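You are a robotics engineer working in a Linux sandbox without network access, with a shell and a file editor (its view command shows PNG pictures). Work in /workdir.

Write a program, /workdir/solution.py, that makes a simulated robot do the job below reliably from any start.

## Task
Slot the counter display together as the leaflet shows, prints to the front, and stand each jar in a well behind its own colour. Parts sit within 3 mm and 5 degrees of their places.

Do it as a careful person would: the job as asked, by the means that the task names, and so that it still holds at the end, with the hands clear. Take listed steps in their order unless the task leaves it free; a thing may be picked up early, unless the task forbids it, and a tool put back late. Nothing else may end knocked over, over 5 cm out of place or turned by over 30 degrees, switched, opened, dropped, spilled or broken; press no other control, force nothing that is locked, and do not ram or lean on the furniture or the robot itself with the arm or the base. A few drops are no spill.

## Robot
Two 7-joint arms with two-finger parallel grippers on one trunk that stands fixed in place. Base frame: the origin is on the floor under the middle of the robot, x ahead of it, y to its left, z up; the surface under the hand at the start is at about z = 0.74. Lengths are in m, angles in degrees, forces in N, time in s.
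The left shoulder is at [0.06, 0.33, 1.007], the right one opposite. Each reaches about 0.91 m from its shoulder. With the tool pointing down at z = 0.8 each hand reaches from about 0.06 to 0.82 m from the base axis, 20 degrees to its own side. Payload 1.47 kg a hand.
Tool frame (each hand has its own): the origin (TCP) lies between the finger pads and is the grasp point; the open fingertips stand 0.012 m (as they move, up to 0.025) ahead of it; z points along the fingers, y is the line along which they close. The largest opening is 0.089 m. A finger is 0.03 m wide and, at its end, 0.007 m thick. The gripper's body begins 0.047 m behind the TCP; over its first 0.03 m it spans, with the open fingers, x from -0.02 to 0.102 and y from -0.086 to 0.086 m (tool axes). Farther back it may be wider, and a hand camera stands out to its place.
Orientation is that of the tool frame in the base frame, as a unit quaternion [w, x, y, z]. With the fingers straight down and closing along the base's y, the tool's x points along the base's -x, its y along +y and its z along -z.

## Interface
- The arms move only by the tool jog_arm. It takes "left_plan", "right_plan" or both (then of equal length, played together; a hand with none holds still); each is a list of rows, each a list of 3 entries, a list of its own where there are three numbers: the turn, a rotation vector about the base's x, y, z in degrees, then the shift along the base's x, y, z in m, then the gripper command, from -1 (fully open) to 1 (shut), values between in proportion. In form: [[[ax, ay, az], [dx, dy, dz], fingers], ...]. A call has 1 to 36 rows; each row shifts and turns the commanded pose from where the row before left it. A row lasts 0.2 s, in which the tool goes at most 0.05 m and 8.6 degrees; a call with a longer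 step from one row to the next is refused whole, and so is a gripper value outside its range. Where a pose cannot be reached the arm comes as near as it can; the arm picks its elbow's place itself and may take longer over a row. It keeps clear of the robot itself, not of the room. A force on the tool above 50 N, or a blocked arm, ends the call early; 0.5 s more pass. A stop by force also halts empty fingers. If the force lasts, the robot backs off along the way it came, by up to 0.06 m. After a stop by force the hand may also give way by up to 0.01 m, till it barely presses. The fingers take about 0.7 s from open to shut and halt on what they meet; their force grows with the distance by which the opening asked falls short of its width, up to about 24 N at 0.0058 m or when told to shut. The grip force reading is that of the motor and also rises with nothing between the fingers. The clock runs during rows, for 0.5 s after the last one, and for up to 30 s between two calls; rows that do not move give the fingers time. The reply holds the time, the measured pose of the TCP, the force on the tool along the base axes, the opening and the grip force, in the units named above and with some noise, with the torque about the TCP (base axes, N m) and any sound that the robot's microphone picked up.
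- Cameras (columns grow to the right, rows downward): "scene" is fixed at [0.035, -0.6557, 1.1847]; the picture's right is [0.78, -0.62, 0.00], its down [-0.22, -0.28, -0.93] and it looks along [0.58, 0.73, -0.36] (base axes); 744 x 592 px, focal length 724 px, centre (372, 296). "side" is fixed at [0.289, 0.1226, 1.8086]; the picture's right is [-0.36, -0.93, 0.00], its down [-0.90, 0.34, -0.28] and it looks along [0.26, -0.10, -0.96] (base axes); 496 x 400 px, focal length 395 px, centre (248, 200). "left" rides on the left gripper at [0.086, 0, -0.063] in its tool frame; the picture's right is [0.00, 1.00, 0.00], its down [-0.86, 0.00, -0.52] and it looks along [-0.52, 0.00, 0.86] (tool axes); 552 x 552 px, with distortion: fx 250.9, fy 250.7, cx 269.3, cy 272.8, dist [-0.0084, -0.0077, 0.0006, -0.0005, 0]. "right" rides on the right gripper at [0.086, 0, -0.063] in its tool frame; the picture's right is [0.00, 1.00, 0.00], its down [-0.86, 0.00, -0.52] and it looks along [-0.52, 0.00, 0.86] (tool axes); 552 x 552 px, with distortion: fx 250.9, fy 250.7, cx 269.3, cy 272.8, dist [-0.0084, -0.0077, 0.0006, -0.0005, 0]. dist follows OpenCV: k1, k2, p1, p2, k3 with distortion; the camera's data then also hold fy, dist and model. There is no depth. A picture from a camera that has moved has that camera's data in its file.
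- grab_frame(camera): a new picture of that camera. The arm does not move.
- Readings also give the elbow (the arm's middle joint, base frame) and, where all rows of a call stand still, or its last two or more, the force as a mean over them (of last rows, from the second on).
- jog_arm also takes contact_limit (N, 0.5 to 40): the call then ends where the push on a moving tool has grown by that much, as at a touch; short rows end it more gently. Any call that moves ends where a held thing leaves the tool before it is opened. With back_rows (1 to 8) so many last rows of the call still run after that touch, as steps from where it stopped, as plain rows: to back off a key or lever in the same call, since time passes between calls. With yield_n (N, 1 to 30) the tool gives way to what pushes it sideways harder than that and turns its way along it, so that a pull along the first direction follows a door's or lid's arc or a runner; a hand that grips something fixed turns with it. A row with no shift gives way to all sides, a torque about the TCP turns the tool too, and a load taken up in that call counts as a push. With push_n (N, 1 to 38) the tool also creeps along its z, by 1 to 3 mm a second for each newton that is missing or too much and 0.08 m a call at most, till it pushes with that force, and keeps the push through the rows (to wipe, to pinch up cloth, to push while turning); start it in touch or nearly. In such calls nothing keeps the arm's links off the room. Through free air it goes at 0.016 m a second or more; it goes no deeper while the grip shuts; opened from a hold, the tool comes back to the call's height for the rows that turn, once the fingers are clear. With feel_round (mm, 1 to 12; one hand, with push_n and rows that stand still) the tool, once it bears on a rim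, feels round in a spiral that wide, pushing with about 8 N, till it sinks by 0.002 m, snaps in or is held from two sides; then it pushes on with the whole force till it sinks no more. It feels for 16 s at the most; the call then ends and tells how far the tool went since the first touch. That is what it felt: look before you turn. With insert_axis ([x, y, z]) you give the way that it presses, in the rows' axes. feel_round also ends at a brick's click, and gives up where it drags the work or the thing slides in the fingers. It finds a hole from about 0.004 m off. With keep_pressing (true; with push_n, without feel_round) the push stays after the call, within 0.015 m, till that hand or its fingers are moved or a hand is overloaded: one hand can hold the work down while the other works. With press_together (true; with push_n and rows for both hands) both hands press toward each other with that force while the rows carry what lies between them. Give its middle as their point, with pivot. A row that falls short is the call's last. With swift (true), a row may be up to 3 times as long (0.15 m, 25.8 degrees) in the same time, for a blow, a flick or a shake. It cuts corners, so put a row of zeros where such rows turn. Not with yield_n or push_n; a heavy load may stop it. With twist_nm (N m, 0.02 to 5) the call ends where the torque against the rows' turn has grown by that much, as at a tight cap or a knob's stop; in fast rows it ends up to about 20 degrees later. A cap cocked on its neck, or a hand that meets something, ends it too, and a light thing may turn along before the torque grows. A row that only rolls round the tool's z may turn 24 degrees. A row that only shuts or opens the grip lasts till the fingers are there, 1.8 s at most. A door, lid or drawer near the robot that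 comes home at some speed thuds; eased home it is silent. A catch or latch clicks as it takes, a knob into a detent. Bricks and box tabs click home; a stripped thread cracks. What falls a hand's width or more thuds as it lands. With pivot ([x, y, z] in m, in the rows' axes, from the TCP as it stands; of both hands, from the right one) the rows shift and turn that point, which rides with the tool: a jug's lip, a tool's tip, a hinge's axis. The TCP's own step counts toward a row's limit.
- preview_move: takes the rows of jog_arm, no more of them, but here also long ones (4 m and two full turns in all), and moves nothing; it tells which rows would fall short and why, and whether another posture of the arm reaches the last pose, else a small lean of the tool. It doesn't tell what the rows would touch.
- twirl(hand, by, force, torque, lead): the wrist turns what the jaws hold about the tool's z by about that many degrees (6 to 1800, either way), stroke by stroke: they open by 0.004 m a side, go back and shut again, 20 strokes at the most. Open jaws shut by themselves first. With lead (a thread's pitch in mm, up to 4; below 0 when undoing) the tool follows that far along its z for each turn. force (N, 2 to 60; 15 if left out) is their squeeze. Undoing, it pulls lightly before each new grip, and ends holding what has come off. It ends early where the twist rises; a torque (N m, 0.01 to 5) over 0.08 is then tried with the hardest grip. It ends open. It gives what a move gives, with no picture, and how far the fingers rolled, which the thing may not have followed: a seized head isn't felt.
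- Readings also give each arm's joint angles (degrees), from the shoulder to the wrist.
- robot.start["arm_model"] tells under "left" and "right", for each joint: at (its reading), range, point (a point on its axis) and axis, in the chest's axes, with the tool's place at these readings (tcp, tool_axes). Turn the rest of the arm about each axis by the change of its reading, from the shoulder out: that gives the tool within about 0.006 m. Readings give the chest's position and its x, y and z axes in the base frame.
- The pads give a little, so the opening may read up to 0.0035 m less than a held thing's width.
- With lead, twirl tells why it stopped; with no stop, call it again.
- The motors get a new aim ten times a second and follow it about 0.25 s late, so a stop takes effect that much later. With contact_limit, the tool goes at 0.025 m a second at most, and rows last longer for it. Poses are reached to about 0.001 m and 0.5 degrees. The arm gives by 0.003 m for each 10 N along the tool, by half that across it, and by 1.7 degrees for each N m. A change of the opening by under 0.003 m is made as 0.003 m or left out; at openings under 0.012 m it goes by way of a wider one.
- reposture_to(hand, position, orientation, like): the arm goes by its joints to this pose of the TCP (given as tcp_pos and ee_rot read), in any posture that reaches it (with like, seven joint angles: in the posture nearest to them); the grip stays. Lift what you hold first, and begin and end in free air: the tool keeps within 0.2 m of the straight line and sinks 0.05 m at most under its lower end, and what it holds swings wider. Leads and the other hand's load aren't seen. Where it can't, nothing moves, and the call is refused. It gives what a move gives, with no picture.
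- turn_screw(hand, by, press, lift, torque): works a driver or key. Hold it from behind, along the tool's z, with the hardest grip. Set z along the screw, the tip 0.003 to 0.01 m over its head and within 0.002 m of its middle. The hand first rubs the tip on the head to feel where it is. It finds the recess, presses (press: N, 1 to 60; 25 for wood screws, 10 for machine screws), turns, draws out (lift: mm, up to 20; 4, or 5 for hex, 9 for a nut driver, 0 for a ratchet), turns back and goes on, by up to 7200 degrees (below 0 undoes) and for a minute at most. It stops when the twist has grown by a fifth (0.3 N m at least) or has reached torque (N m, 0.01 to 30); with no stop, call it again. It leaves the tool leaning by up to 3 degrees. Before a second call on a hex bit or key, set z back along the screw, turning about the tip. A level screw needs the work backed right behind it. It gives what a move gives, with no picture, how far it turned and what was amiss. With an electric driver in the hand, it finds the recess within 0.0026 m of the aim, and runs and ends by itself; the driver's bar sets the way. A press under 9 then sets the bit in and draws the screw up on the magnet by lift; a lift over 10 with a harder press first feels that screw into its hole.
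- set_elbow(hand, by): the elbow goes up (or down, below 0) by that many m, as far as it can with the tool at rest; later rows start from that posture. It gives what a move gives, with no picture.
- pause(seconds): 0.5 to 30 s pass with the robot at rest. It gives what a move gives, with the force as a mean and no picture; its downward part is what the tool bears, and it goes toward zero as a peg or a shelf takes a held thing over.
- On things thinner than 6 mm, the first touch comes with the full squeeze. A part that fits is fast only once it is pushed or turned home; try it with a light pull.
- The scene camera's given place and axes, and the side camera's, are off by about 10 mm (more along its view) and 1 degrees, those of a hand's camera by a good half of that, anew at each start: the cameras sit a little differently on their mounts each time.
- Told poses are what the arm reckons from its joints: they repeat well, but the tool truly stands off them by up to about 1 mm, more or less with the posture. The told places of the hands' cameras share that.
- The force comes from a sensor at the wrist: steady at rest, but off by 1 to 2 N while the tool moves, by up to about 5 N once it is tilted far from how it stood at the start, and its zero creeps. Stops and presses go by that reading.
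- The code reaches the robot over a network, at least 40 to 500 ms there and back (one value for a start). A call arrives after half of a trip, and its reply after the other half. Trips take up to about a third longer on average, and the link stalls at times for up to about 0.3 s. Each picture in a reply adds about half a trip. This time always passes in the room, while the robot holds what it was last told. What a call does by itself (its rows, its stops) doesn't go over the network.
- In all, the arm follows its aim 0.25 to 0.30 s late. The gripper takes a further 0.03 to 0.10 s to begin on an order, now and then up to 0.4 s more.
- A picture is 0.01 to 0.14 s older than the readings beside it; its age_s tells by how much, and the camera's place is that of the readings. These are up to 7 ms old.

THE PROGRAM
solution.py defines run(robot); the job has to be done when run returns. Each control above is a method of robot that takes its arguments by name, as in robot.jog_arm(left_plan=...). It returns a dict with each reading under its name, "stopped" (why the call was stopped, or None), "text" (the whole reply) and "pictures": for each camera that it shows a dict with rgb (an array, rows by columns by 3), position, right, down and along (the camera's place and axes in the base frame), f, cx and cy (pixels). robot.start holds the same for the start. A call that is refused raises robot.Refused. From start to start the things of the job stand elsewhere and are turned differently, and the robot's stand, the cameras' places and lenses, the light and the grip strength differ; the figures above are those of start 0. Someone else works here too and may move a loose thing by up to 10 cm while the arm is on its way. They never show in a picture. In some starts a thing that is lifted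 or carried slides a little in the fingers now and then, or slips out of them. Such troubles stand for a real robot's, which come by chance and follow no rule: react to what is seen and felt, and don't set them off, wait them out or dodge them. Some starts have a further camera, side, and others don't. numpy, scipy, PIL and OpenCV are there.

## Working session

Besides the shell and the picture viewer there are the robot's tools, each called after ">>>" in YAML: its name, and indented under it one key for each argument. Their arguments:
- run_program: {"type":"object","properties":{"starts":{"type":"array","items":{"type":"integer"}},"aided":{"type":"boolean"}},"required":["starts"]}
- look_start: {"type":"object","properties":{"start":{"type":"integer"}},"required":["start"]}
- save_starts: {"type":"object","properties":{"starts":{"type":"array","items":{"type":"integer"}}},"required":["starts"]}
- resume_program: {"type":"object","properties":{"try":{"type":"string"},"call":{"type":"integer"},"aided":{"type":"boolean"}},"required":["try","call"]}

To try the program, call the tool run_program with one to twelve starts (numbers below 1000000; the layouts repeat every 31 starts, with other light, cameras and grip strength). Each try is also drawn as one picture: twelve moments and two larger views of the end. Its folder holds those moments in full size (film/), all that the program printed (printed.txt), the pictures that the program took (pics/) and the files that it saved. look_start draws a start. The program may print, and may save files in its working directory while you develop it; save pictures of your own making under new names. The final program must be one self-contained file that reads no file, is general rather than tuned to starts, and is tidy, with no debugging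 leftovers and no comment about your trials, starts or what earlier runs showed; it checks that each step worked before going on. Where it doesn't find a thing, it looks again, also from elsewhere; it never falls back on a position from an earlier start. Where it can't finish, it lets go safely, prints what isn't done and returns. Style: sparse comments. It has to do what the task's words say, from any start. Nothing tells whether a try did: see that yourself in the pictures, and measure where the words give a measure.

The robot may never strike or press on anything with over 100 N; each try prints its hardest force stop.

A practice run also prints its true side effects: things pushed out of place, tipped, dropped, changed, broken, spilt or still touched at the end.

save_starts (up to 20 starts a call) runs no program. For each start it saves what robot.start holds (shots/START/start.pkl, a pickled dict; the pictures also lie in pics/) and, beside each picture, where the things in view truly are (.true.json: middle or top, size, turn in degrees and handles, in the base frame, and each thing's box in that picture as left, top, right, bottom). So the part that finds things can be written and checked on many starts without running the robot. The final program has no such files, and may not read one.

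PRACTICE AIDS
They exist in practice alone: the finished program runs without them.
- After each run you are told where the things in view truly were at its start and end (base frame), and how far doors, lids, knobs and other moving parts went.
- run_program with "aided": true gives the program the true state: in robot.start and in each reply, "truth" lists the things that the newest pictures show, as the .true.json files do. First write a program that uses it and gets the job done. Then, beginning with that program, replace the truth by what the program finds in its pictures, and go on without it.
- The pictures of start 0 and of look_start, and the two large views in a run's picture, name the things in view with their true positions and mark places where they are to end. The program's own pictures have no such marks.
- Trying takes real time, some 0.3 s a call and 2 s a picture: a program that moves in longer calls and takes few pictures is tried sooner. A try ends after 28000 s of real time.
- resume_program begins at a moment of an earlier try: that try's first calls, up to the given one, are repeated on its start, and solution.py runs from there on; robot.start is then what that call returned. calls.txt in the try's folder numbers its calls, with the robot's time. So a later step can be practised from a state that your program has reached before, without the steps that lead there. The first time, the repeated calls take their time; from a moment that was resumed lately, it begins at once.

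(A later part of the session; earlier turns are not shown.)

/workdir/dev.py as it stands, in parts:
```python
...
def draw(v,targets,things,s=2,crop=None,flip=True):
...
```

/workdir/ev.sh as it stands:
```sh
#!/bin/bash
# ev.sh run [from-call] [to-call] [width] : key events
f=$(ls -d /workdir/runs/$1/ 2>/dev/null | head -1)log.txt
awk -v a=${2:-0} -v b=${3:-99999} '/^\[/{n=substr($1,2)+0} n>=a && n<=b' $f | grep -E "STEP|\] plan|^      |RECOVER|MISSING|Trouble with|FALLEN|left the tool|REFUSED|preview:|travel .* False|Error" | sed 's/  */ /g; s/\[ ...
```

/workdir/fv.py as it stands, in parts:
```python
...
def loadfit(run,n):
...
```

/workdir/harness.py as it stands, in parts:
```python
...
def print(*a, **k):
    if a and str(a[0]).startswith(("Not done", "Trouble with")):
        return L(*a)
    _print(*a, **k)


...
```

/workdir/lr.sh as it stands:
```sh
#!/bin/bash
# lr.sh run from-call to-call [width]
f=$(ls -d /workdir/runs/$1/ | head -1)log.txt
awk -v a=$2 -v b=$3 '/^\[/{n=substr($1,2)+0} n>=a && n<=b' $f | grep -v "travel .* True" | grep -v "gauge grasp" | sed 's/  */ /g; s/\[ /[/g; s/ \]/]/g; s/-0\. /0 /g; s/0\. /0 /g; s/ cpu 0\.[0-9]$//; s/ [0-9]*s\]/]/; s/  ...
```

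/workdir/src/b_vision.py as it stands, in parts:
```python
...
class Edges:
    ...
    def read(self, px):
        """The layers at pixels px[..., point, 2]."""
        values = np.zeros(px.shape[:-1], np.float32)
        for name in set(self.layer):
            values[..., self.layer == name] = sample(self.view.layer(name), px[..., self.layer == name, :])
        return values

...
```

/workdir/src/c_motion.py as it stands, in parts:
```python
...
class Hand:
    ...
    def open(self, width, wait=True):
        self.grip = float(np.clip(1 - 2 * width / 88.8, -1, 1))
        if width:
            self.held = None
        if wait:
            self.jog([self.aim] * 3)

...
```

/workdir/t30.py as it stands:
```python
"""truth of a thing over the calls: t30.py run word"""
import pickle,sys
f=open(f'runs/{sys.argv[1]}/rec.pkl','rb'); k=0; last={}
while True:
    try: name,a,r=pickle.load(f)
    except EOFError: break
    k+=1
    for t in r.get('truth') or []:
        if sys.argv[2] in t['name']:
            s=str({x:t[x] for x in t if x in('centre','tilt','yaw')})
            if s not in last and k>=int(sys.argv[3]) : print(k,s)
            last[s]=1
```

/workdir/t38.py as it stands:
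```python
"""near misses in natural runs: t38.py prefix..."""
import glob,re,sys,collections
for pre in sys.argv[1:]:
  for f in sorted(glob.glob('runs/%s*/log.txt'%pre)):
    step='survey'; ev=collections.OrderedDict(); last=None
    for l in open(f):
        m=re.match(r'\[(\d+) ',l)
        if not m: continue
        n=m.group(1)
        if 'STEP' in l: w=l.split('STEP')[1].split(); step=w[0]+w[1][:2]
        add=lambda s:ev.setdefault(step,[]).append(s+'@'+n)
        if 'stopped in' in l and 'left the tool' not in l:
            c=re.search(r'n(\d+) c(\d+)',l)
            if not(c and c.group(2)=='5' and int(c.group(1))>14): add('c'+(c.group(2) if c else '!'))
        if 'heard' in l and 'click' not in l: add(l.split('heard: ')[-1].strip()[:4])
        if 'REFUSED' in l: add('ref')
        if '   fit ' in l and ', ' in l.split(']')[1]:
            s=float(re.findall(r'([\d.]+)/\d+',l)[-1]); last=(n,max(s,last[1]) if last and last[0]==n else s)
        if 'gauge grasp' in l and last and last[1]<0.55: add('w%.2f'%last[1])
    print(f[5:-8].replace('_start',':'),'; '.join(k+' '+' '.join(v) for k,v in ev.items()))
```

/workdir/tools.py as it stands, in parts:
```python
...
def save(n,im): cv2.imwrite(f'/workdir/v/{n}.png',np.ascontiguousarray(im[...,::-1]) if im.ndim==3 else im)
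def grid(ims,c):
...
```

>>> run_program:
  starts: [160,172,162,163,164,173,174,175]
  aided: true

```text
start 160: the program ran to its end; ended at 1351 s after 608 calls; force stops 0; side effects: none; picture: runs/031_start160/film.png
truly, at the start (base frame, m): stepped side board middle [0.723, -0.107, 0.816], turned -90.0 degrees; stepped side board middle [0.723, -0.155, 0.816], turned -90.0 degrees; jar deck middle [0.541, 0.383, 0.756], turned 97.0 degrees; jar deck middle [0.567, 0.065, 0.756], turned -90.0 degrees; low front board middle [0.635, 0.35, 0.771], turned -90.0 degrees; riser board middle [0.746, 0.35, 0.793], turned -90.0 degrees; tall back board middle [0.802, 0.35, 0.831], turned -90.0 degrees; header sign middle [0.69, 0.35, 0.794], turned -90.0 degrees; pine bath salts jar middle [0.773, -0.227, 0.777], turned -149.0 degrees; lemon bath salts jar middle [0.64, -0.3, 0.777], turned -77.0 degrees; rose bath salts jar middle [0.57, -0.14, 0.777], turned -100.0 degrees; lake bath salts jar middle [0.772, -0.305, 0.777], turned 175.0 degrees; pine bath salts jar middle [0.64, -0.22, 0.777], turned -96.0 degrees; lemon bath salts jar middle [0.71, -0.3, 0.777], turned -69.0 degrees; rose bath salts jar middle [0.71, -0.22, 0.777], turned -92.0 degrees; lake bath salts jar middle [0.57, -0.26, 0.777], turned -115.0 degrees
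truly, at the end (base frame, m): stepped side board middle [0.72, 0.175, 0.822], turned -90.0 degrees; stepped side board middle [0.721, -0.045, 0.822], turned -90.0 degrees; jar deck middle [0.755, 0.066, 0.851], turned -90.0 degrees; jar deck middle [0.682, 0.066, 0.806], turned -90.0 degrees; low front board middle [0.649, 0.065, 0.791], turned -90.0 degrees; riser board middle [0.722, 0.065, 0.813], turned -90.0 degrees; tall back board middle [0.788, 0.065, 0.851], turned -90.0 degrees; header sign middle [0.788, 0.065, 0.951], turned -90.0 degrees; pine bath salts jar middle [0.681, 0.144, 0.831], turned -95.0 degrees; lemon bath salts jar middle [0.756, 0.092, 0.876], turned -1.0 degrees; rose bath salts jar middle [0.755, 0.041, 0.876], turned -100.0 degrees; lake bath salts jar middle [0.683, -0.012, 0.831], turned -162.0 degrees; pine bath salts jar middle [0.755, 0.144, 0.876], turned -12.0 degrees; lemon bath salts jar middle [0.682, 0.092, 0.831], turned -23.0 degrees; rose bath salts jar middle [0.682, 0.04, 0.831], turned -46.0 degrees; lake bath salts jar middle [0.755, -0.012, 0.876], turned -39.0 degrees
done 16 real 1434

start 172: the program ran to its end; ended at 1255 s after 702 calls; force stops 0; side effects: none; picture: runs/031_start172/film.png
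truly, at the start (base frame, m): stepped side board middle [0.723, -0.207, 0.816], turned -90.0 degrees; stepped side board middle [0.723, -0.255, 0.816], turned -90.0 degrees; jar deck middle [0.567, 0.25, 0.756], turned -90.0 degrees; jar deck middle [0.567, -0.035, 0.756], turned -90.0 degrees; low front board middle [0.635, 0.25, 0.771], turned -90.0 degrees; riser board middle [0.746, 0.25, 0.793], turned -90.0 degrees; tall back board middle [0.802, 0.25, 0.831], turned -90.0 degrees; header sign middle [0.69, 0.25, 0.794], turned -90.0 degrees; pine bath salts jar middle [0.78, -0.32, 0.777], turned -104.0 degrees; lemon bath salts jar middle [0.64, -0.4, 0.777], turned -77.0 degrees; rose bath salts jar middle [0.57, -0.24, 0.777], turned -100.0 degrees; lake bath salts jar middle [0.78, -0.4, 0.777], turned -73.0 degrees; pine bath salts jar middle [0.63, -0.334, 0.777], turned -23.0 degrees; lemon bath salts jar middle [0.71, -0.4, 0.777], turned -69.0 degrees; rose bath salts jar middle [0.71, -0.32, 0.777], turned -92.0 degrees; lake bath salts jar middle [0.57, -0.36, 0.777], turned -115.0 degrees
truly, at the end (base frame, m): stepped side board middle [0.721, 0.076, 0.822], turned -90.0 degrees; stepped side board middle [0.721, -0.145, 0.822], turned -90.0 degrees; jar deck middle [0.756, -0.035, 0.851], turned -90.0 degrees; jar deck middle [0.683, -0.035, 0.806], turned -90.0 degrees; low front board middle [0.65, -0.035, 0.791], turned -90.0 degrees; riser board middle [0.723, -0.034, 0.813], turned -90.0 degrees; tall back board middle [0.789, -0.034, 0.851], turned -90.0 degrees; header sign middle [0.789, -0.034, 0.951], turned -90.0 degrees; pine bath salts jar middle [0.756, 0.043, 0.876], turned -61.0 degrees; lemon bath salts jar middle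 [0.755, -0.009, 0.876], turned -128.0 degrees; rose bath salts jar middle [0.683, -0.06, 0.831], turned -83.0 degrees; lake bath salts jar middle [0.755, -0.112, 0.876], turned -66.0 degrees; pine bath salts jar middle [0.682, 0.045, 0.831], turned -75.0 degrees; lemon bath salts jar middle [0.682, -0.008, 0.831], turned -83.0 degrees; rose bath salts jar middle [0.757, -0.061, 0.876], turned -44.0 degrees; lake bath salts jar middle [0.683, -0.113, 0.831], turned -164.0 degrees
R150:trhwsoiw; R216:trhwsoiw; R463:trhwsoiw; done 16 real 1404

start 162: the program ran to its end; ended at 1051 s after 621 calls; force stops 0; side effects: none; picture: runs/031_start162/film.png
truly, at the start (base frame, m): stepped side board middle [0.673, -0.157, 0.816], turned -90.0 degrees; stepped side board middle [0.673, -0.205, 0.816], turned -90.0 degrees; jar deck middle [0.517, 0.3, 0.756], turned -90.0 degrees; jar deck middle [0.497, 0.006, 0.756], turned 90.0 degrees; low front board middle [0.585, 0.3, 0.771], turned -90.0 degrees; riser board middle [0.696, 0.3, 0.793], turned -90.0 degrees; tall back board middle [0.752, 0.3, 0.831], turned -90.0 degrees; header sign middle [0.64, 0.3, 0.794], turned -90.0 degrees; pine bath salts jar middle [0.73, -0.27, 0.777], turned -104.0 degrees; lemon bath salts jar middle [0.59, -0.35, 0.777], turned -77.0 degrees; rose bath salts jar middle [0.52, -0.19, 0.777], turned -100.0 degrees; lake bath salts jar middle [0.73, -0.35, 0.777], turned -73.0 degrees; pine bath salts jar middle [0.59, -0.27, 0.777], turned -96.0 degrees; lemon bath salts jar middle [0.647, -0.352, 0.777], turned -78.0 degrees; rose bath salts jar middle [0.66, -0.27, 0.777], turned -92.0 degrees; lake bath salts jar middle [0.52, -0.31, 0.777], turned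 -115.0 degrees
truly, at the end (base frame, m): stepped side board middle [0.671, 0.125, 0.822], turned -90.0 degrees; stepped side board middle [0.671, -0.095, 0.822], turned -90.0 degrees; jar deck middle [0.706, 0.015, 0.851], turned -90.0 degrees; jar deck middle [0.632, 0.016, 0.806], turned 90.0 degrees; low front board middle [0.6, 0.016, 0.791], turned -90.0 degrees; riser board middle [0.672, 0.015, 0.813], turned -90.0 degrees; tall back board middle [0.738, 0.015, 0.852], turned -90.0 degrees; header sign middle [0.736, 0.016, 0.951], turned -90.0 degrees; pine bath salts jar middle [0.705, 0.094, 0.876], turned -61.0 degrees; lemon bath salts jar middle [0.632, 0.042, 0.831], turned -120.0 degrees; rose bath salts jar middle [0.632, -0.01, 0.831], turned -99.0 degrees; lake bath salts jar middle [0.706, -0.062, 0.876], turned -36.0 degrees; pine bath salts jar middle [0.633, 0.094, 0.831], turned -28.0 degrees; lemon bath salts jar middle [0.705, 0.042, 0.876], turned -100.0 degrees; rose bath salts jar middle [0.705, -0.011, 0.876], turned -38.0 degrees; lake bath salts jar middle [0.633, -0.061, 0.831], turned -100.0 degrees
done 16 real 1192

start 163: the program ran to its end; ended at 1455 s after 843 calls; force stops 0; side effects: none; picture: runs/031_start163/film.png
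truly, at the start (base frame, m): stepped side board middle [0.673, -0.107, 0.816], turned -90.0 degrees; stepped side board middle [0.673, -0.155, 0.816], turned -90.0 degrees; jar deck middle [0.478, 0.328, 0.756], turned -88.0 degrees; jar deck middle [0.517, 0.065, 0.756], turned -90.0 degrees; low front board middle [0.585, 0.35, 0.771], turned -90.0 degrees; riser board middle [0.696, 0.35, 0.793], turned -90.0 degrees; tall back board middle [0.752, 0.35, 0.831], turned -90.0 degrees; header sign middle [0.64, 0.35, 0.794], turned -90.0 degrees; pine bath salts jar middle [0.73, -0.22, 0.777], turned -104.0 degrees; lemon bath salts jar middle [0.59, -0.3, 0.777], turned -77.0 degrees; rose bath salts jar middle [0.52, -0.14, 0.777], turned -100.0 degrees; lake bath salts jar middle [0.73, -0.3, 0.777], turned -73.0 degrees; pine bath salts jar middle [0.59, -0.22, 0.777], turned -96.0 degrees; lemon bath salts jar middle [0.66, -0.3, 0.777], turned -69.0 degrees; rose bath salts jar middle [0.66, -0.22, 0.777], turned -92.0 degrees; lake bath salts jar middle [0.52, -0.26, 0.777], turned -115.0 degrees
truly, at the end (base frame, m): stepped side board middle [0.67, 0.175, 0.822], turned -90.0 degrees; stepped side board middle [0.67, -0.045, 0.822], turned -90.0 degrees; jar deck middle [0.632, 0.065, 0.806], turned -90.0 degrees; jar deck middle [0.705, 0.065, 0.851], turned -90.0 degrees; low front board middle [0.599, 0.066, 0.791], turned -90.0 degrees; riser board middle [0.672, 0.066, 0.813], turned -90.0 degrees; tall back board middle [0.738, 0.065, 0.851], turned -90.0 degrees; header sign middle [0.739, 0.065, 0.951], turned -90.0 degrees; pine bath salts jar middle [0.704, 0.143, 0.876], turned -69.0 degrees; lemon bath salts jar middle [0.705,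 0.09, 0.876], turned -17.0 degrees; rose bath salts jar middle [0.705, 0.038, 0.876], turned -91.0 degrees; lake bath salts jar middle [0.705, -0.012, 0.876], turned -36.0 degrees; pine bath salts jar middle [0.632, 0.143, 0.831], turned -28.0 degrees; lemon bath salts jar middle [0.631, 0.091, 0.831], turned -122.0 degrees; rose bath salts jar middle [0.631, 0.039, 0.831], turned -135.0 degrees; lake bath salts jar middle [0.632, -0.013, 0.831], turned -99.0 degrees
R710:idnl; done 16 real 1502

start 164: the program ran to its end; ended at 1157 s after 672 calls; force stops 0; side effects: none; picture: runs/031_start164/film.png
truly, at the start (base frame, m): stepped side board middle [0.673, -0.157, 0.816], turned -90.0 degrees; stepped side board middle [0.673, -0.205, 0.816], turned -90.0 degrees; jar deck middle [0.517, 0.3, 0.756], turned -90.0 degrees; jar deck middle [0.517, 0.015, 0.756], turned -90.0 degrees; low front board middle [0.585, 0.3, 0.771], turned -90.0 degrees; riser board middle [0.696, 0.3, 0.793], turned -90.0 degrees; tall back board middle [0.752, 0.3, 0.831], turned -90.0 degrees; header sign middle [0.64, 0.3, 0.794], turned -90.0 degrees; pine bath salts jar middle [0.738, -0.251, 0.777], turned -127.0 degrees; lemon bath salts jar middle [0.59, -0.35, 0.777], turned -77.0 degrees; rose bath salts jar middle [0.52, -0.19, 0.777], turned -100.0 degrees; lake bath salts jar middle [0.743, -0.34, 0.777], turned -40.0 degrees; pine bath salts jar middle [0.59, -0.27, 0.777], turned -96.0 degrees; lemon bath salts jar middle [0.66, -0.35, 0.777], turned -69.0 degrees; rose bath salts jar middle [0.66, -0.27, 0.777], turned -92.0 degrees; lake bath salts jar middle [0.52, -0.31, 0.777], turned -115.0 degrees
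truly, at the end (base frame, m): stepped side board middle [0.67, 0.125, 0.822], turned -90.0 degrees; stepped side board middle [0.67, -0.095, 0.822], turned -90.0 degrees; jar deck middle [0.706, 0.015, 0.851], turned 90.0 degrees; jar deck middle [0.632, 0.015, 0.806], turned -90.0 degrees; low front board middle [0.6, 0.015, 0.791], turned -90.0 degrees; riser board middle [0.673, 0.016, 0.813], turned -90.0 degrees; tall back board middle [0.738, 0.015, 0.851], turned -90.0 degrees; header sign middle [0.738, 0.014, 0.951], turned -90.0 degrees; pine bath salts jar middle [0.705, 0.093, 0.876], turned -82.0 degrees; lemon bath salts jar middle [0.631, 0.041, 0.831], turned -112.0 degrees; rose bath salts jar middle [0.633, -0.011, 0.831], turned -99.0 degrees; lake bath salts jar middle [0.631, -0.062, 0.831], turned -32.0 degrees; pine bath salts jar middle [0.632, 0.095, 0.831], turned -46.0 degrees; lemon bath salts jar middle [0.707, 0.04, 0.876], turned -33.0 degrees; rose bath salts jar middle [0.706, -0.011, 0.876], turned -38.0 degrees; lake bath salts jar middle [0.706, -0.064, 0.876], turned -35.0 degrees
R400:icnbg; R521:icnbg; done 16 real 1303

start 173: the program ran to its end; ended at 1072 s after 609 calls; force stops 0; side effects: none; picture: runs/031_start173/film.png
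truly, at the start (base frame, m): stepped side board middle [0.623, -0.107, 0.816], turned -90.0 degrees; stepped side board middle [0.623, -0.155, 0.816], turned -90.0 degrees; jar deck middle [0.453, 0.426, 0.756], turned -81.0 degrees; jar deck middle [0.467, 0.065, 0.756], turned -90.0 degrees; low front board middle [0.535, 0.35, 0.771], turned -90.0 degrees; riser board middle [0.646, 0.35, 0.793], turned -90.0 degrees; tall back board middle [0.702, 0.35, 0.831], turned -90.0 degrees; header sign middle [0.59, 0.35, 0.794], turned -90.0 degrees; pine bath salts jar middle [0.68, -0.22, 0.777], turned -104.0 degrees; lemon bath salts jar middle [0.54, -0.3, 0.777], turned -77.0 degrees; rose bath salts jar middle [0.47, -0.14, 0.777], turned -100.0 degrees; lake bath salts jar middle [0.696, -0.295, 0.777], turned -58.0 degrees; pine bath salts jar middle [0.54, -0.22, 0.777], turned -96.0 degrees; lemon bath salts jar middle [0.61, -0.3, 0.777], turned -69.0 degrees; rose bath salts jar middle [0.61, -0.22, 0.777], turned -92.0 degrees; lake bath salts jar middle [0.47, -0.26, 0.777], turned -115.0 degrees
truly, at the end (base frame, m): stepped side board middle [0.62, 0.175, 0.822], turned -90.0 degrees; stepped side board middle [0.621, -0.045, 0.822], turned -90.0 degrees; jar deck middle [0.655, 0.065, 0.851], turned -90.0 degrees; jar deck middle [0.582, 0.065, 0.806], turned -90.0 degrees; low front board middle [0.55, 0.065, 0.791], turned -90.0 degrees; riser board middle [0.622, 0.066, 0.813], turned -90.0 degrees; tall back board middle [0.688, 0.065, 0.851], turned -90.0 degrees; header sign middle [0.688, 0.065, 0.951], turned -90.0 degrees; pine bath salts jar middle [0.655, 0.144, 0.876], turned -61.0 degrees; lemon bath salts jar middle [0.582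, 0.091, 0.831], turned -63.0 degrees; rose bath salts jar middle [0.655, 0.038, 0.876], turned -83.0 degrees; lake bath salts jar middle [0.656, -0.014, 0.876], turned -37.0 degrees; pine bath salts jar middle [0.583, 0.144, 0.831], turned -27.0 degrees; lemon bath salts jar middle [0.655, 0.091, 0.876], turned -10.0 degrees; rose bath salts jar middle [0.582, 0.04, 0.831], turned -79.0 degrees; lake bath salts jar middle [0.582, -0.012, 0.831], turned -99.0 degrees
done 16 real 1187

start 174: the program ran to its end; ended at 1180 s after 659 calls; force stops 0; side effects: none; picture: runs/031_start174/film.png
truly, at the start (base frame, m): stepped side board middle [0.623, -0.157, 0.816], turned -90.0 degrees; stepped side board middle [0.623, -0.205, 0.816], turned -90.0 degrees; jar deck middle [0.459, 0.334, 0.756], turned -87.0 degrees; jar deck middle [0.467, 0.015, 0.756], turned -90.0 degrees; low front board middle [0.535, 0.3, 0.771], turned -90.0 degrees; riser board middle [0.646, 0.3, 0.793], turned -90.0 degrees; tall back board middle [0.702, 0.3, 0.831], turned -90.0 degrees; header sign middle [0.59, 0.3, 0.794], turned -90.0 degrees; pine bath salts jar middle [0.68, -0.27, 0.777], turned -104.0 degrees; lemon bath salts jar middle [0.54, -0.35, 0.777], turned -77.0 degrees; rose bath salts jar middle [0.47, -0.19, 0.777], turned -100.0 degrees; lake bath salts jar middle [0.68, -0.35, 0.777], turned -73.0 degrees; pine bath salts jar middle [0.537, -0.286, 0.777], turned 14.0 degrees; lemon bath salts jar middle [0.61, -0.35, 0.777], turned -69.0 degrees; rose bath salts jar middle [0.602, -0.268, 0.777], turned -35.0 degrees; lake bath salts jar middle [0.47, -0.31, 0.777], turned -115.0 degrees
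truly, at the end (base frame, m): stepped side board middle [0.62, 0.125, 0.822], turned -90.0 degrees; stepped side board middle [0.619, -0.095, 0.822], turned -90.0 degrees; jar deck middle [0.655, 0.015, 0.851], turned -90.0 degrees; jar deck middle [0.581, 0.015, 0.806], turned -90.0 degrees; low front board middle [0.549, 0.015, 0.791], turned -90.0 degrees; riser board middle [0.621, 0.015, 0.813], turned -90.0 degrees; tall back board middle [0.688, 0.015, 0.851], turned -90.0 degrees; header sign middle [0.688, 0.016, 0.951], turned -90.0 degrees; pine bath salts jar middle [0.656, 0.093, 0.876], turned -61.0 degrees; lemon bath salts jar middle [0.655, 0.041, 0.876], turned 13.0 degrees; rose bath salts jar middle [0.656, -0.011, 0.876], turned -25.0 degrees; lake bath salts jar middle [0.58, -0.064, 0.831], turned -117.0 degrees; pine bath salts jar middle [0.581, 0.093, 0.831], turned 35.0 degrees; lemon bath salts jar middle [0.581, 0.041, 0.831], turned -122.0 degrees; rose bath salts jar middle [0.582, -0.012, 0.831], turned -21.0 degrees; lake bath salts jar middle [0.655, -0.063, 0.876], turned -91.0 degrees
R240:tlhwsoiw; R301:idnl; done 16 real 1265

start 175: the program ran to its end; ended at 1107 s after 614 calls; force stops 0; side effects: none; picture: runs/031_start175/film.png
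truly, at the start (base frame, m): stepped side board middle [0.623, -0.057, 0.816], turned -90.0 degrees; stepped side board middle [0.623, -0.105, 0.816], turned -90.0 degrees; jar deck middle [0.48, 0.5, 0.756], turned -95.0 degrees; jar deck middle [0.467, 0.115, 0.756], turned -90.0 degrees; low front board middle [0.535, 0.4, 0.771], turned -90.0 degrees; riser board middle [0.646, 0.4, 0.793], turned -90.0 degrees; tall back board middle [0.702, 0.4, 0.831], turned -90.0 degrees; header sign middle [0.59, 0.4, 0.794], turned -90.0 degrees; pine bath salts jar middle [0.68, -0.17, 0.777], turned -104.0 degrees; lemon bath salts jar middle [0.54, -0.25, 0.777], turned -77.0 degrees; rose bath salts jar middle [0.47, -0.09, 0.777], turned -100.0 degrees; lake bath salts jar middle [0.68, -0.25, 0.777], turned -73.0 degrees; pine bath salts jar middle [0.54, -0.17, 0.777], turned -96.0 degrees; lemon bath salts jar middle [0.61, -0.25, 0.777], turned -69.0 degrees; rose bath salts jar middle [0.61, -0.17, 0.777], turned -92.0 degrees; lake bath salts jar middle [0.48, -0.192, 0.777], turned 79.0 degrees
truly, at the end (base frame, m): stepped side board middle [0.62, 0.225, 0.822], turned -90.0 degrees; stepped side board middle [0.62, 0.005, 0.822], turned -90.0 degrees; jar deck middle [0.655, 0.114, 0.851], turned -90.0 degrees; jar deck middle [0.581, 0.115, 0.806], turned -90.0 degrees; low front board middle [0.549, 0.116, 0.791], turned -90.0 degrees; riser board middle [0.622, 0.115, 0.813], turned -90.0 degrees; tall back board middle [0.688, 0.115, 0.851], turned -90.0 degrees; header sign middle [0.688, 0.116, 0.951], turned -90.0 degrees; pine bath salts jar middle [0.582, 0.193, 0.831], turned -60.0 degrees; lemon bath salts jar middle [0.655, 0.14,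 0.876], turned -1.0 degrees; rose bath salts jar middle [0.655, 0.089, 0.876], turned -108.0 degrees; lake bath salts jar middle [0.656, 0.036, 0.876], turned -12.0 degrees; pine bath salts jar middle [0.656, 0.193, 0.876], turned -97.0 degrees; lemon bath salts jar middle [0.582, 0.141, 0.831], turned 7.0 degrees; rose bath salts jar middle [0.582, 0.089, 0.831], turned -92.0 degrees; lake bath salts jar middle [0.583, 0.037, 0.831], turned 80.0 degrees
done 16 real 1198
```

```bash
cd /workdir; python3 t38.py 031; python3 t30.py 031_start162 header 300 | tail -4;  python3 t30.py 031_start162 back 230 | tail -3; ./ev.sh 031_start163 0 900 120 | grep -E "MISS|FALLEN|RECOV"; ./ev.sh 031_start164 0 900 120 | grep -E "MISS|FALLEN|RECOV"; ./lr.sh 031_start162 616 630 120 | grep -E "fit"
```

```text
031:160 
031:162 
031:163 
031:164 
031:172 
031:173 
031:174 5ri thud@240
031:175 
340 {'centre': [0.736, 0.016, 0.973], 'yaw': -90.0, 'tilt': 1}
342 {'centre': [0.735, 0.015, 0.973], 'yaw': -90.0, 'tilt': 1}
343 {'centre': [0.736, 0.016, 0.952], 'yaw': -90.0, 'tilt': 1}
345 {'centre': [0.736, 0.016, 0.951], 'yaw': -90.0, 'tilt': 1}
253 {'centre': [0.737, 0.015, 0.898], 'yaw': -90.0, 'tilt': 2}
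256 {'centre': [0.738, 0.016, 0.858], 'yaw': -90.0, 'tilt': 2}
259 {'centre': [0.738, 0.015, 0.852], 'yaw': -90.0, 'tilt': 1}
[111] FALLEN deck [477.9 328.9 756.5] tilt 17 true [([478, 328, 756], 17), ([517, 65, 756], 0)]
[170] MISSING [('deck', None)]
[193] FALLEN deck [517.3 65.9 755.8] tilt 1 true [([478, 328, 756], 17), ([517, 65, 756], 0)]
[378] MISSING [('rose', None)]
[402] FALLEN rose [677. -258.7 778.8] tilt 0 true [([520, -140, 777], 0), ([679, -261, 777], 0)]
[406] MISSING [('rose', None)]
[430] FALLEN rose [518. -138.7 778.5] tilt 0 true [([520, -140, 777], 0), ([679, -261, 777], 0)]
[434] MISSING [('rose', None)]
[458] FALLEN rose [517.8 -138.6 778.9] tilt 0 true [([520, -140, 777], 0), ([679, -261, 777], 0)]
[462] MISSING [('rose', None)]
[486] FALLEN rose [518. -138.7 778.5] tilt 0 true [([520, -140, 777], 0), ([679, -261, 777], 0)]
[490] MISSING [('rose', None)]
[514] FALLEN rose [518.2 -138.8 778.1] tilt 0 true [([520, -140, 777], 0), ([679, -261, 777], 0)]
[518] MISSING [('rose', None)]
[542] FALLEN rose [517.8 -138.7 778.7] tilt 0 true [([520, -140, 777], 0), ([679, -261, 777], 0)]
[710] RECOVER Trouble('it does not lift')
[732] FALLEN rose [675.1 -259.4 777.7] tilt 0 true [([705, 38, 876], 0), ([677, -261, 777], 0)]
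[400] FALLEN lemon [696.7 -331. 775.] tilt 0 true [([590, -350, 777], 0), ([697, -331, 777], 0)]
[400] RECOVER Trouble('it could not be gripped')
[521] FALLEN pine [589.9 -269.7 774.3] tilt 0 true [([705, 93, 876], 0), ([590, -270, 777], 0)]
[521] RECOVER Trouble('it could not be gripped')
[619] fit [618, 619] header 0.89/174 [-1.8 0.2 0 0.1 -0.8 -0.5]; deck 0.80/142 [0.5 -0.2 0.1 0 0 0.2]
[619] misfit 0.6 0.8 -0.8 [0.1 0.8 -0.8 0 0 0.3]
```

```bash
cd /workdir; ./lr.sh 031_start163 402 406 150 | grep -v misfit; ./lr.sh 031_start164 492 500 150 | grep -v misfit; grep -A18 "survey \[" runs/031_start164/log.txt | grep -E "survey|base|pine" | sed 's/  */ /g' | cut -c1-150; python3 - <<'EOF'
from fv import *
import re
n=[int(x) for x in re.findall(r'fit \[(\d+)\] pine',open('runs/031_start164/log.txt').read()) if 490<int(x)<505]
ims=[]
for run,k in [('031_start163',406),('031_start164',n[-1])]:
    views,things,targets=loadfit(run,k); ims.append(draw(views[0],targets,things,1,(0,0,552,552)))
save('f',grid(ims,2))
EOF
```

```text
[402] FALLEN rose [677. -258.7 778.8] tilt 0 true [([520.0, -140.0, 777.0], 0), ([679.0, -261.0, 777.0], 0)] [384, 387, 390, 393, 396, 402] cpu 3.9
[402] seek ['rose'] cpu 5.9
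[402] STEP 8 pine jar in the upper deck real 866
[402] plan thing [588.6 -218.3 748.5 -0.1 0.1 0.1]
 right c5.2 w36 tip [5.8 0 34.9] z [0.7 0 -0.7] y [0 1. 0.] take w58 [0 0 -75.] put h0.0 [0 0 -8.] cpu 4.8
[404] jog r n7 [576.3 -168.5 839.8] F [-0.2 -1. -0.3] w13.3 J7 -44 
[405] jog r n2 [576.6 -168.6 841.] F [-0.2 -0.9 -0.4] w58.4 J7 -44 
[406] fit [406] pine 0.73/75 [0.4 -2.4 -1.1 0 -0.1 0.]
[406] fit [406] rose 0.84/82
[406] MISSING [('rose', None)]
[492] jog r n14 [582.3 -254.2 853.4] F [0 0.5 0.2] w42.0 J7 -91 
[493] jog r n2 [582.3 -254.2 853.2] F [-0.2 0.3 0.5] w58.1 J7 -91 
[494] fit [494] pine 0.95/94 [0 0 0.2 0 0 -0.]
[494] fit [494] rose 0.33/86
[495] jog r n15 c6 [588.2 -264.6 807.2] F [-0.3 0.2 0.5] w58.1 J7 -90 
[496] fit [496] pine 0.39/84 [-0.6 0.2 0.1 0 0 0.]
[497] jog r n13 c8 [581.5 -253.6 853.2] F [0 0.4 0.6] w58.1 J7 -91 
[499] jog r n12 [370.4 -409.7 1090.] F [-0.2 0.1 0.4] w12.5 J7 -85 
[500] rep r n0 [370.5 -409.6 1090.3] F [-0.3 0.2 0.4] w12.5 J7 130 
[91 170s] survey ['pine', 'lemon', 'rose', 'lake'] [ 3.4 -0. -6.6 0.7 -0.2 -0.2] [ 2.6 -1.1 -13.4 -0.5 0.4 0.4]
[91 170s] base [670.9 15.4 768.1 0.1 0.1 0. ]
[91 170s] jar pine [ 590.5 -269.2 747.8 -0.1 0.1 -0.2]
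[91 170s] jar pine [ 738.4 -250.5 747.1 0.1 0.1 -0.2]
```

View /workdir/v/f.png

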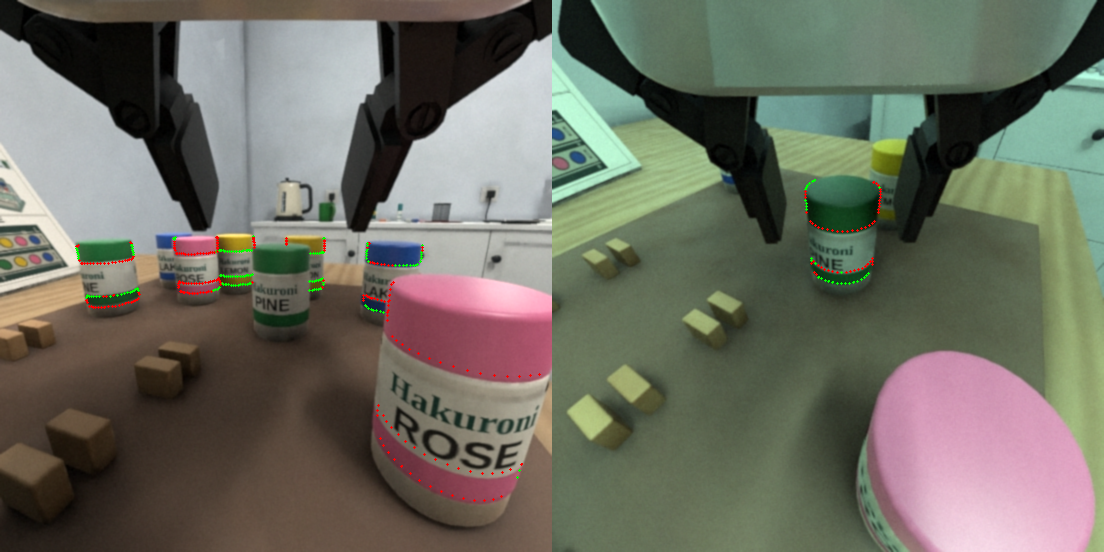

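```bash
cd /workdir; ls runs/031_start164/pics | sed -n '1,3p;20,22p'; cat > t41.py <<'EOF'
import cv2,glob,numpy as np,sys
np.set_printoptions(precision=2,suppress=True)
for run in ('031_start164','031_start163','030_start130','029_start15'):
  for cam in ('left','right'):
    g=[]
    for f in sorted(glob.glob(f'runs/{run}/pics/*{cam}*.png'),key=lambda f:int(f.split('/')[-1].split('_')[0])):
        rgb=cv2.GaussianBlur(cv2.imread(f)[...,::-1].astype(np.float32),(0,0),.6)
        p=rgb[rgb.min(2)>=np.percentile(rgb.min(2),93)].mean(0); g.append((p[0]/p[1],p[2]/p[1]))
    g=np.array(g); print(run[4:],cam,len(g),'first7',np.median(g[1:8],0),'r/g',np.percentile(g[:,0],(0,5,50,95,100)),'b/g',np.percentile(g[:,1],(0,5,50,95,100)))
EOF
python3 t41.py
```

```text
000_left.json
000_left.png
000_right.json
037_left.png
041_left.json
041_left.png
start164 left 96 first7 [0.95 0.98] r/g [0.92 0.93 0.95 0.96 1.01] b/g [0.98 0.98 1.01 1.02 1.02]
start164 right 118 first7 [0.95 0.99] r/g [0.92 0.92 0.94 0.99 1.27] b/g [0.98 0.99 1.   1.04 1.14]
start163 left 104 first7 [0.99 0.95] r/g [0.96 0.97 0.99 1.   1.  ] b/g [0.93 0.95 0.95 0.99 1.  ]
start163 right 145 first7 [0.96 0.95] r/g [0.93 0.94 0.96 0.98 1.24] b/g [0.83 0.93 0.96 1.   1.02]
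start130 left 97 first7 [0.99 0.96] r/g [0.96 0.97 0.98 1.   1.  ] b/g [0.95 0.95 0.97 0.99 0.99]
start130 right 99 first7 [0.97 0.98] r/g [0.93 0.94 0.96 0.97 0.98] b/g [0.96 0.97 0.99 1.02 1.03]
start15 left 100 first7 [1.   0.96] r/g [0.97 0.98 0.99 1.   1.01] b/g [0.95 0.95 0.98 1.   1.  ]
start15 right 102 first7 [1.01 0.96] r/g [0.98 0.98 0.99 1.02 1.07] b/g [0.95 0.95 0.96 1.   1.02]
```

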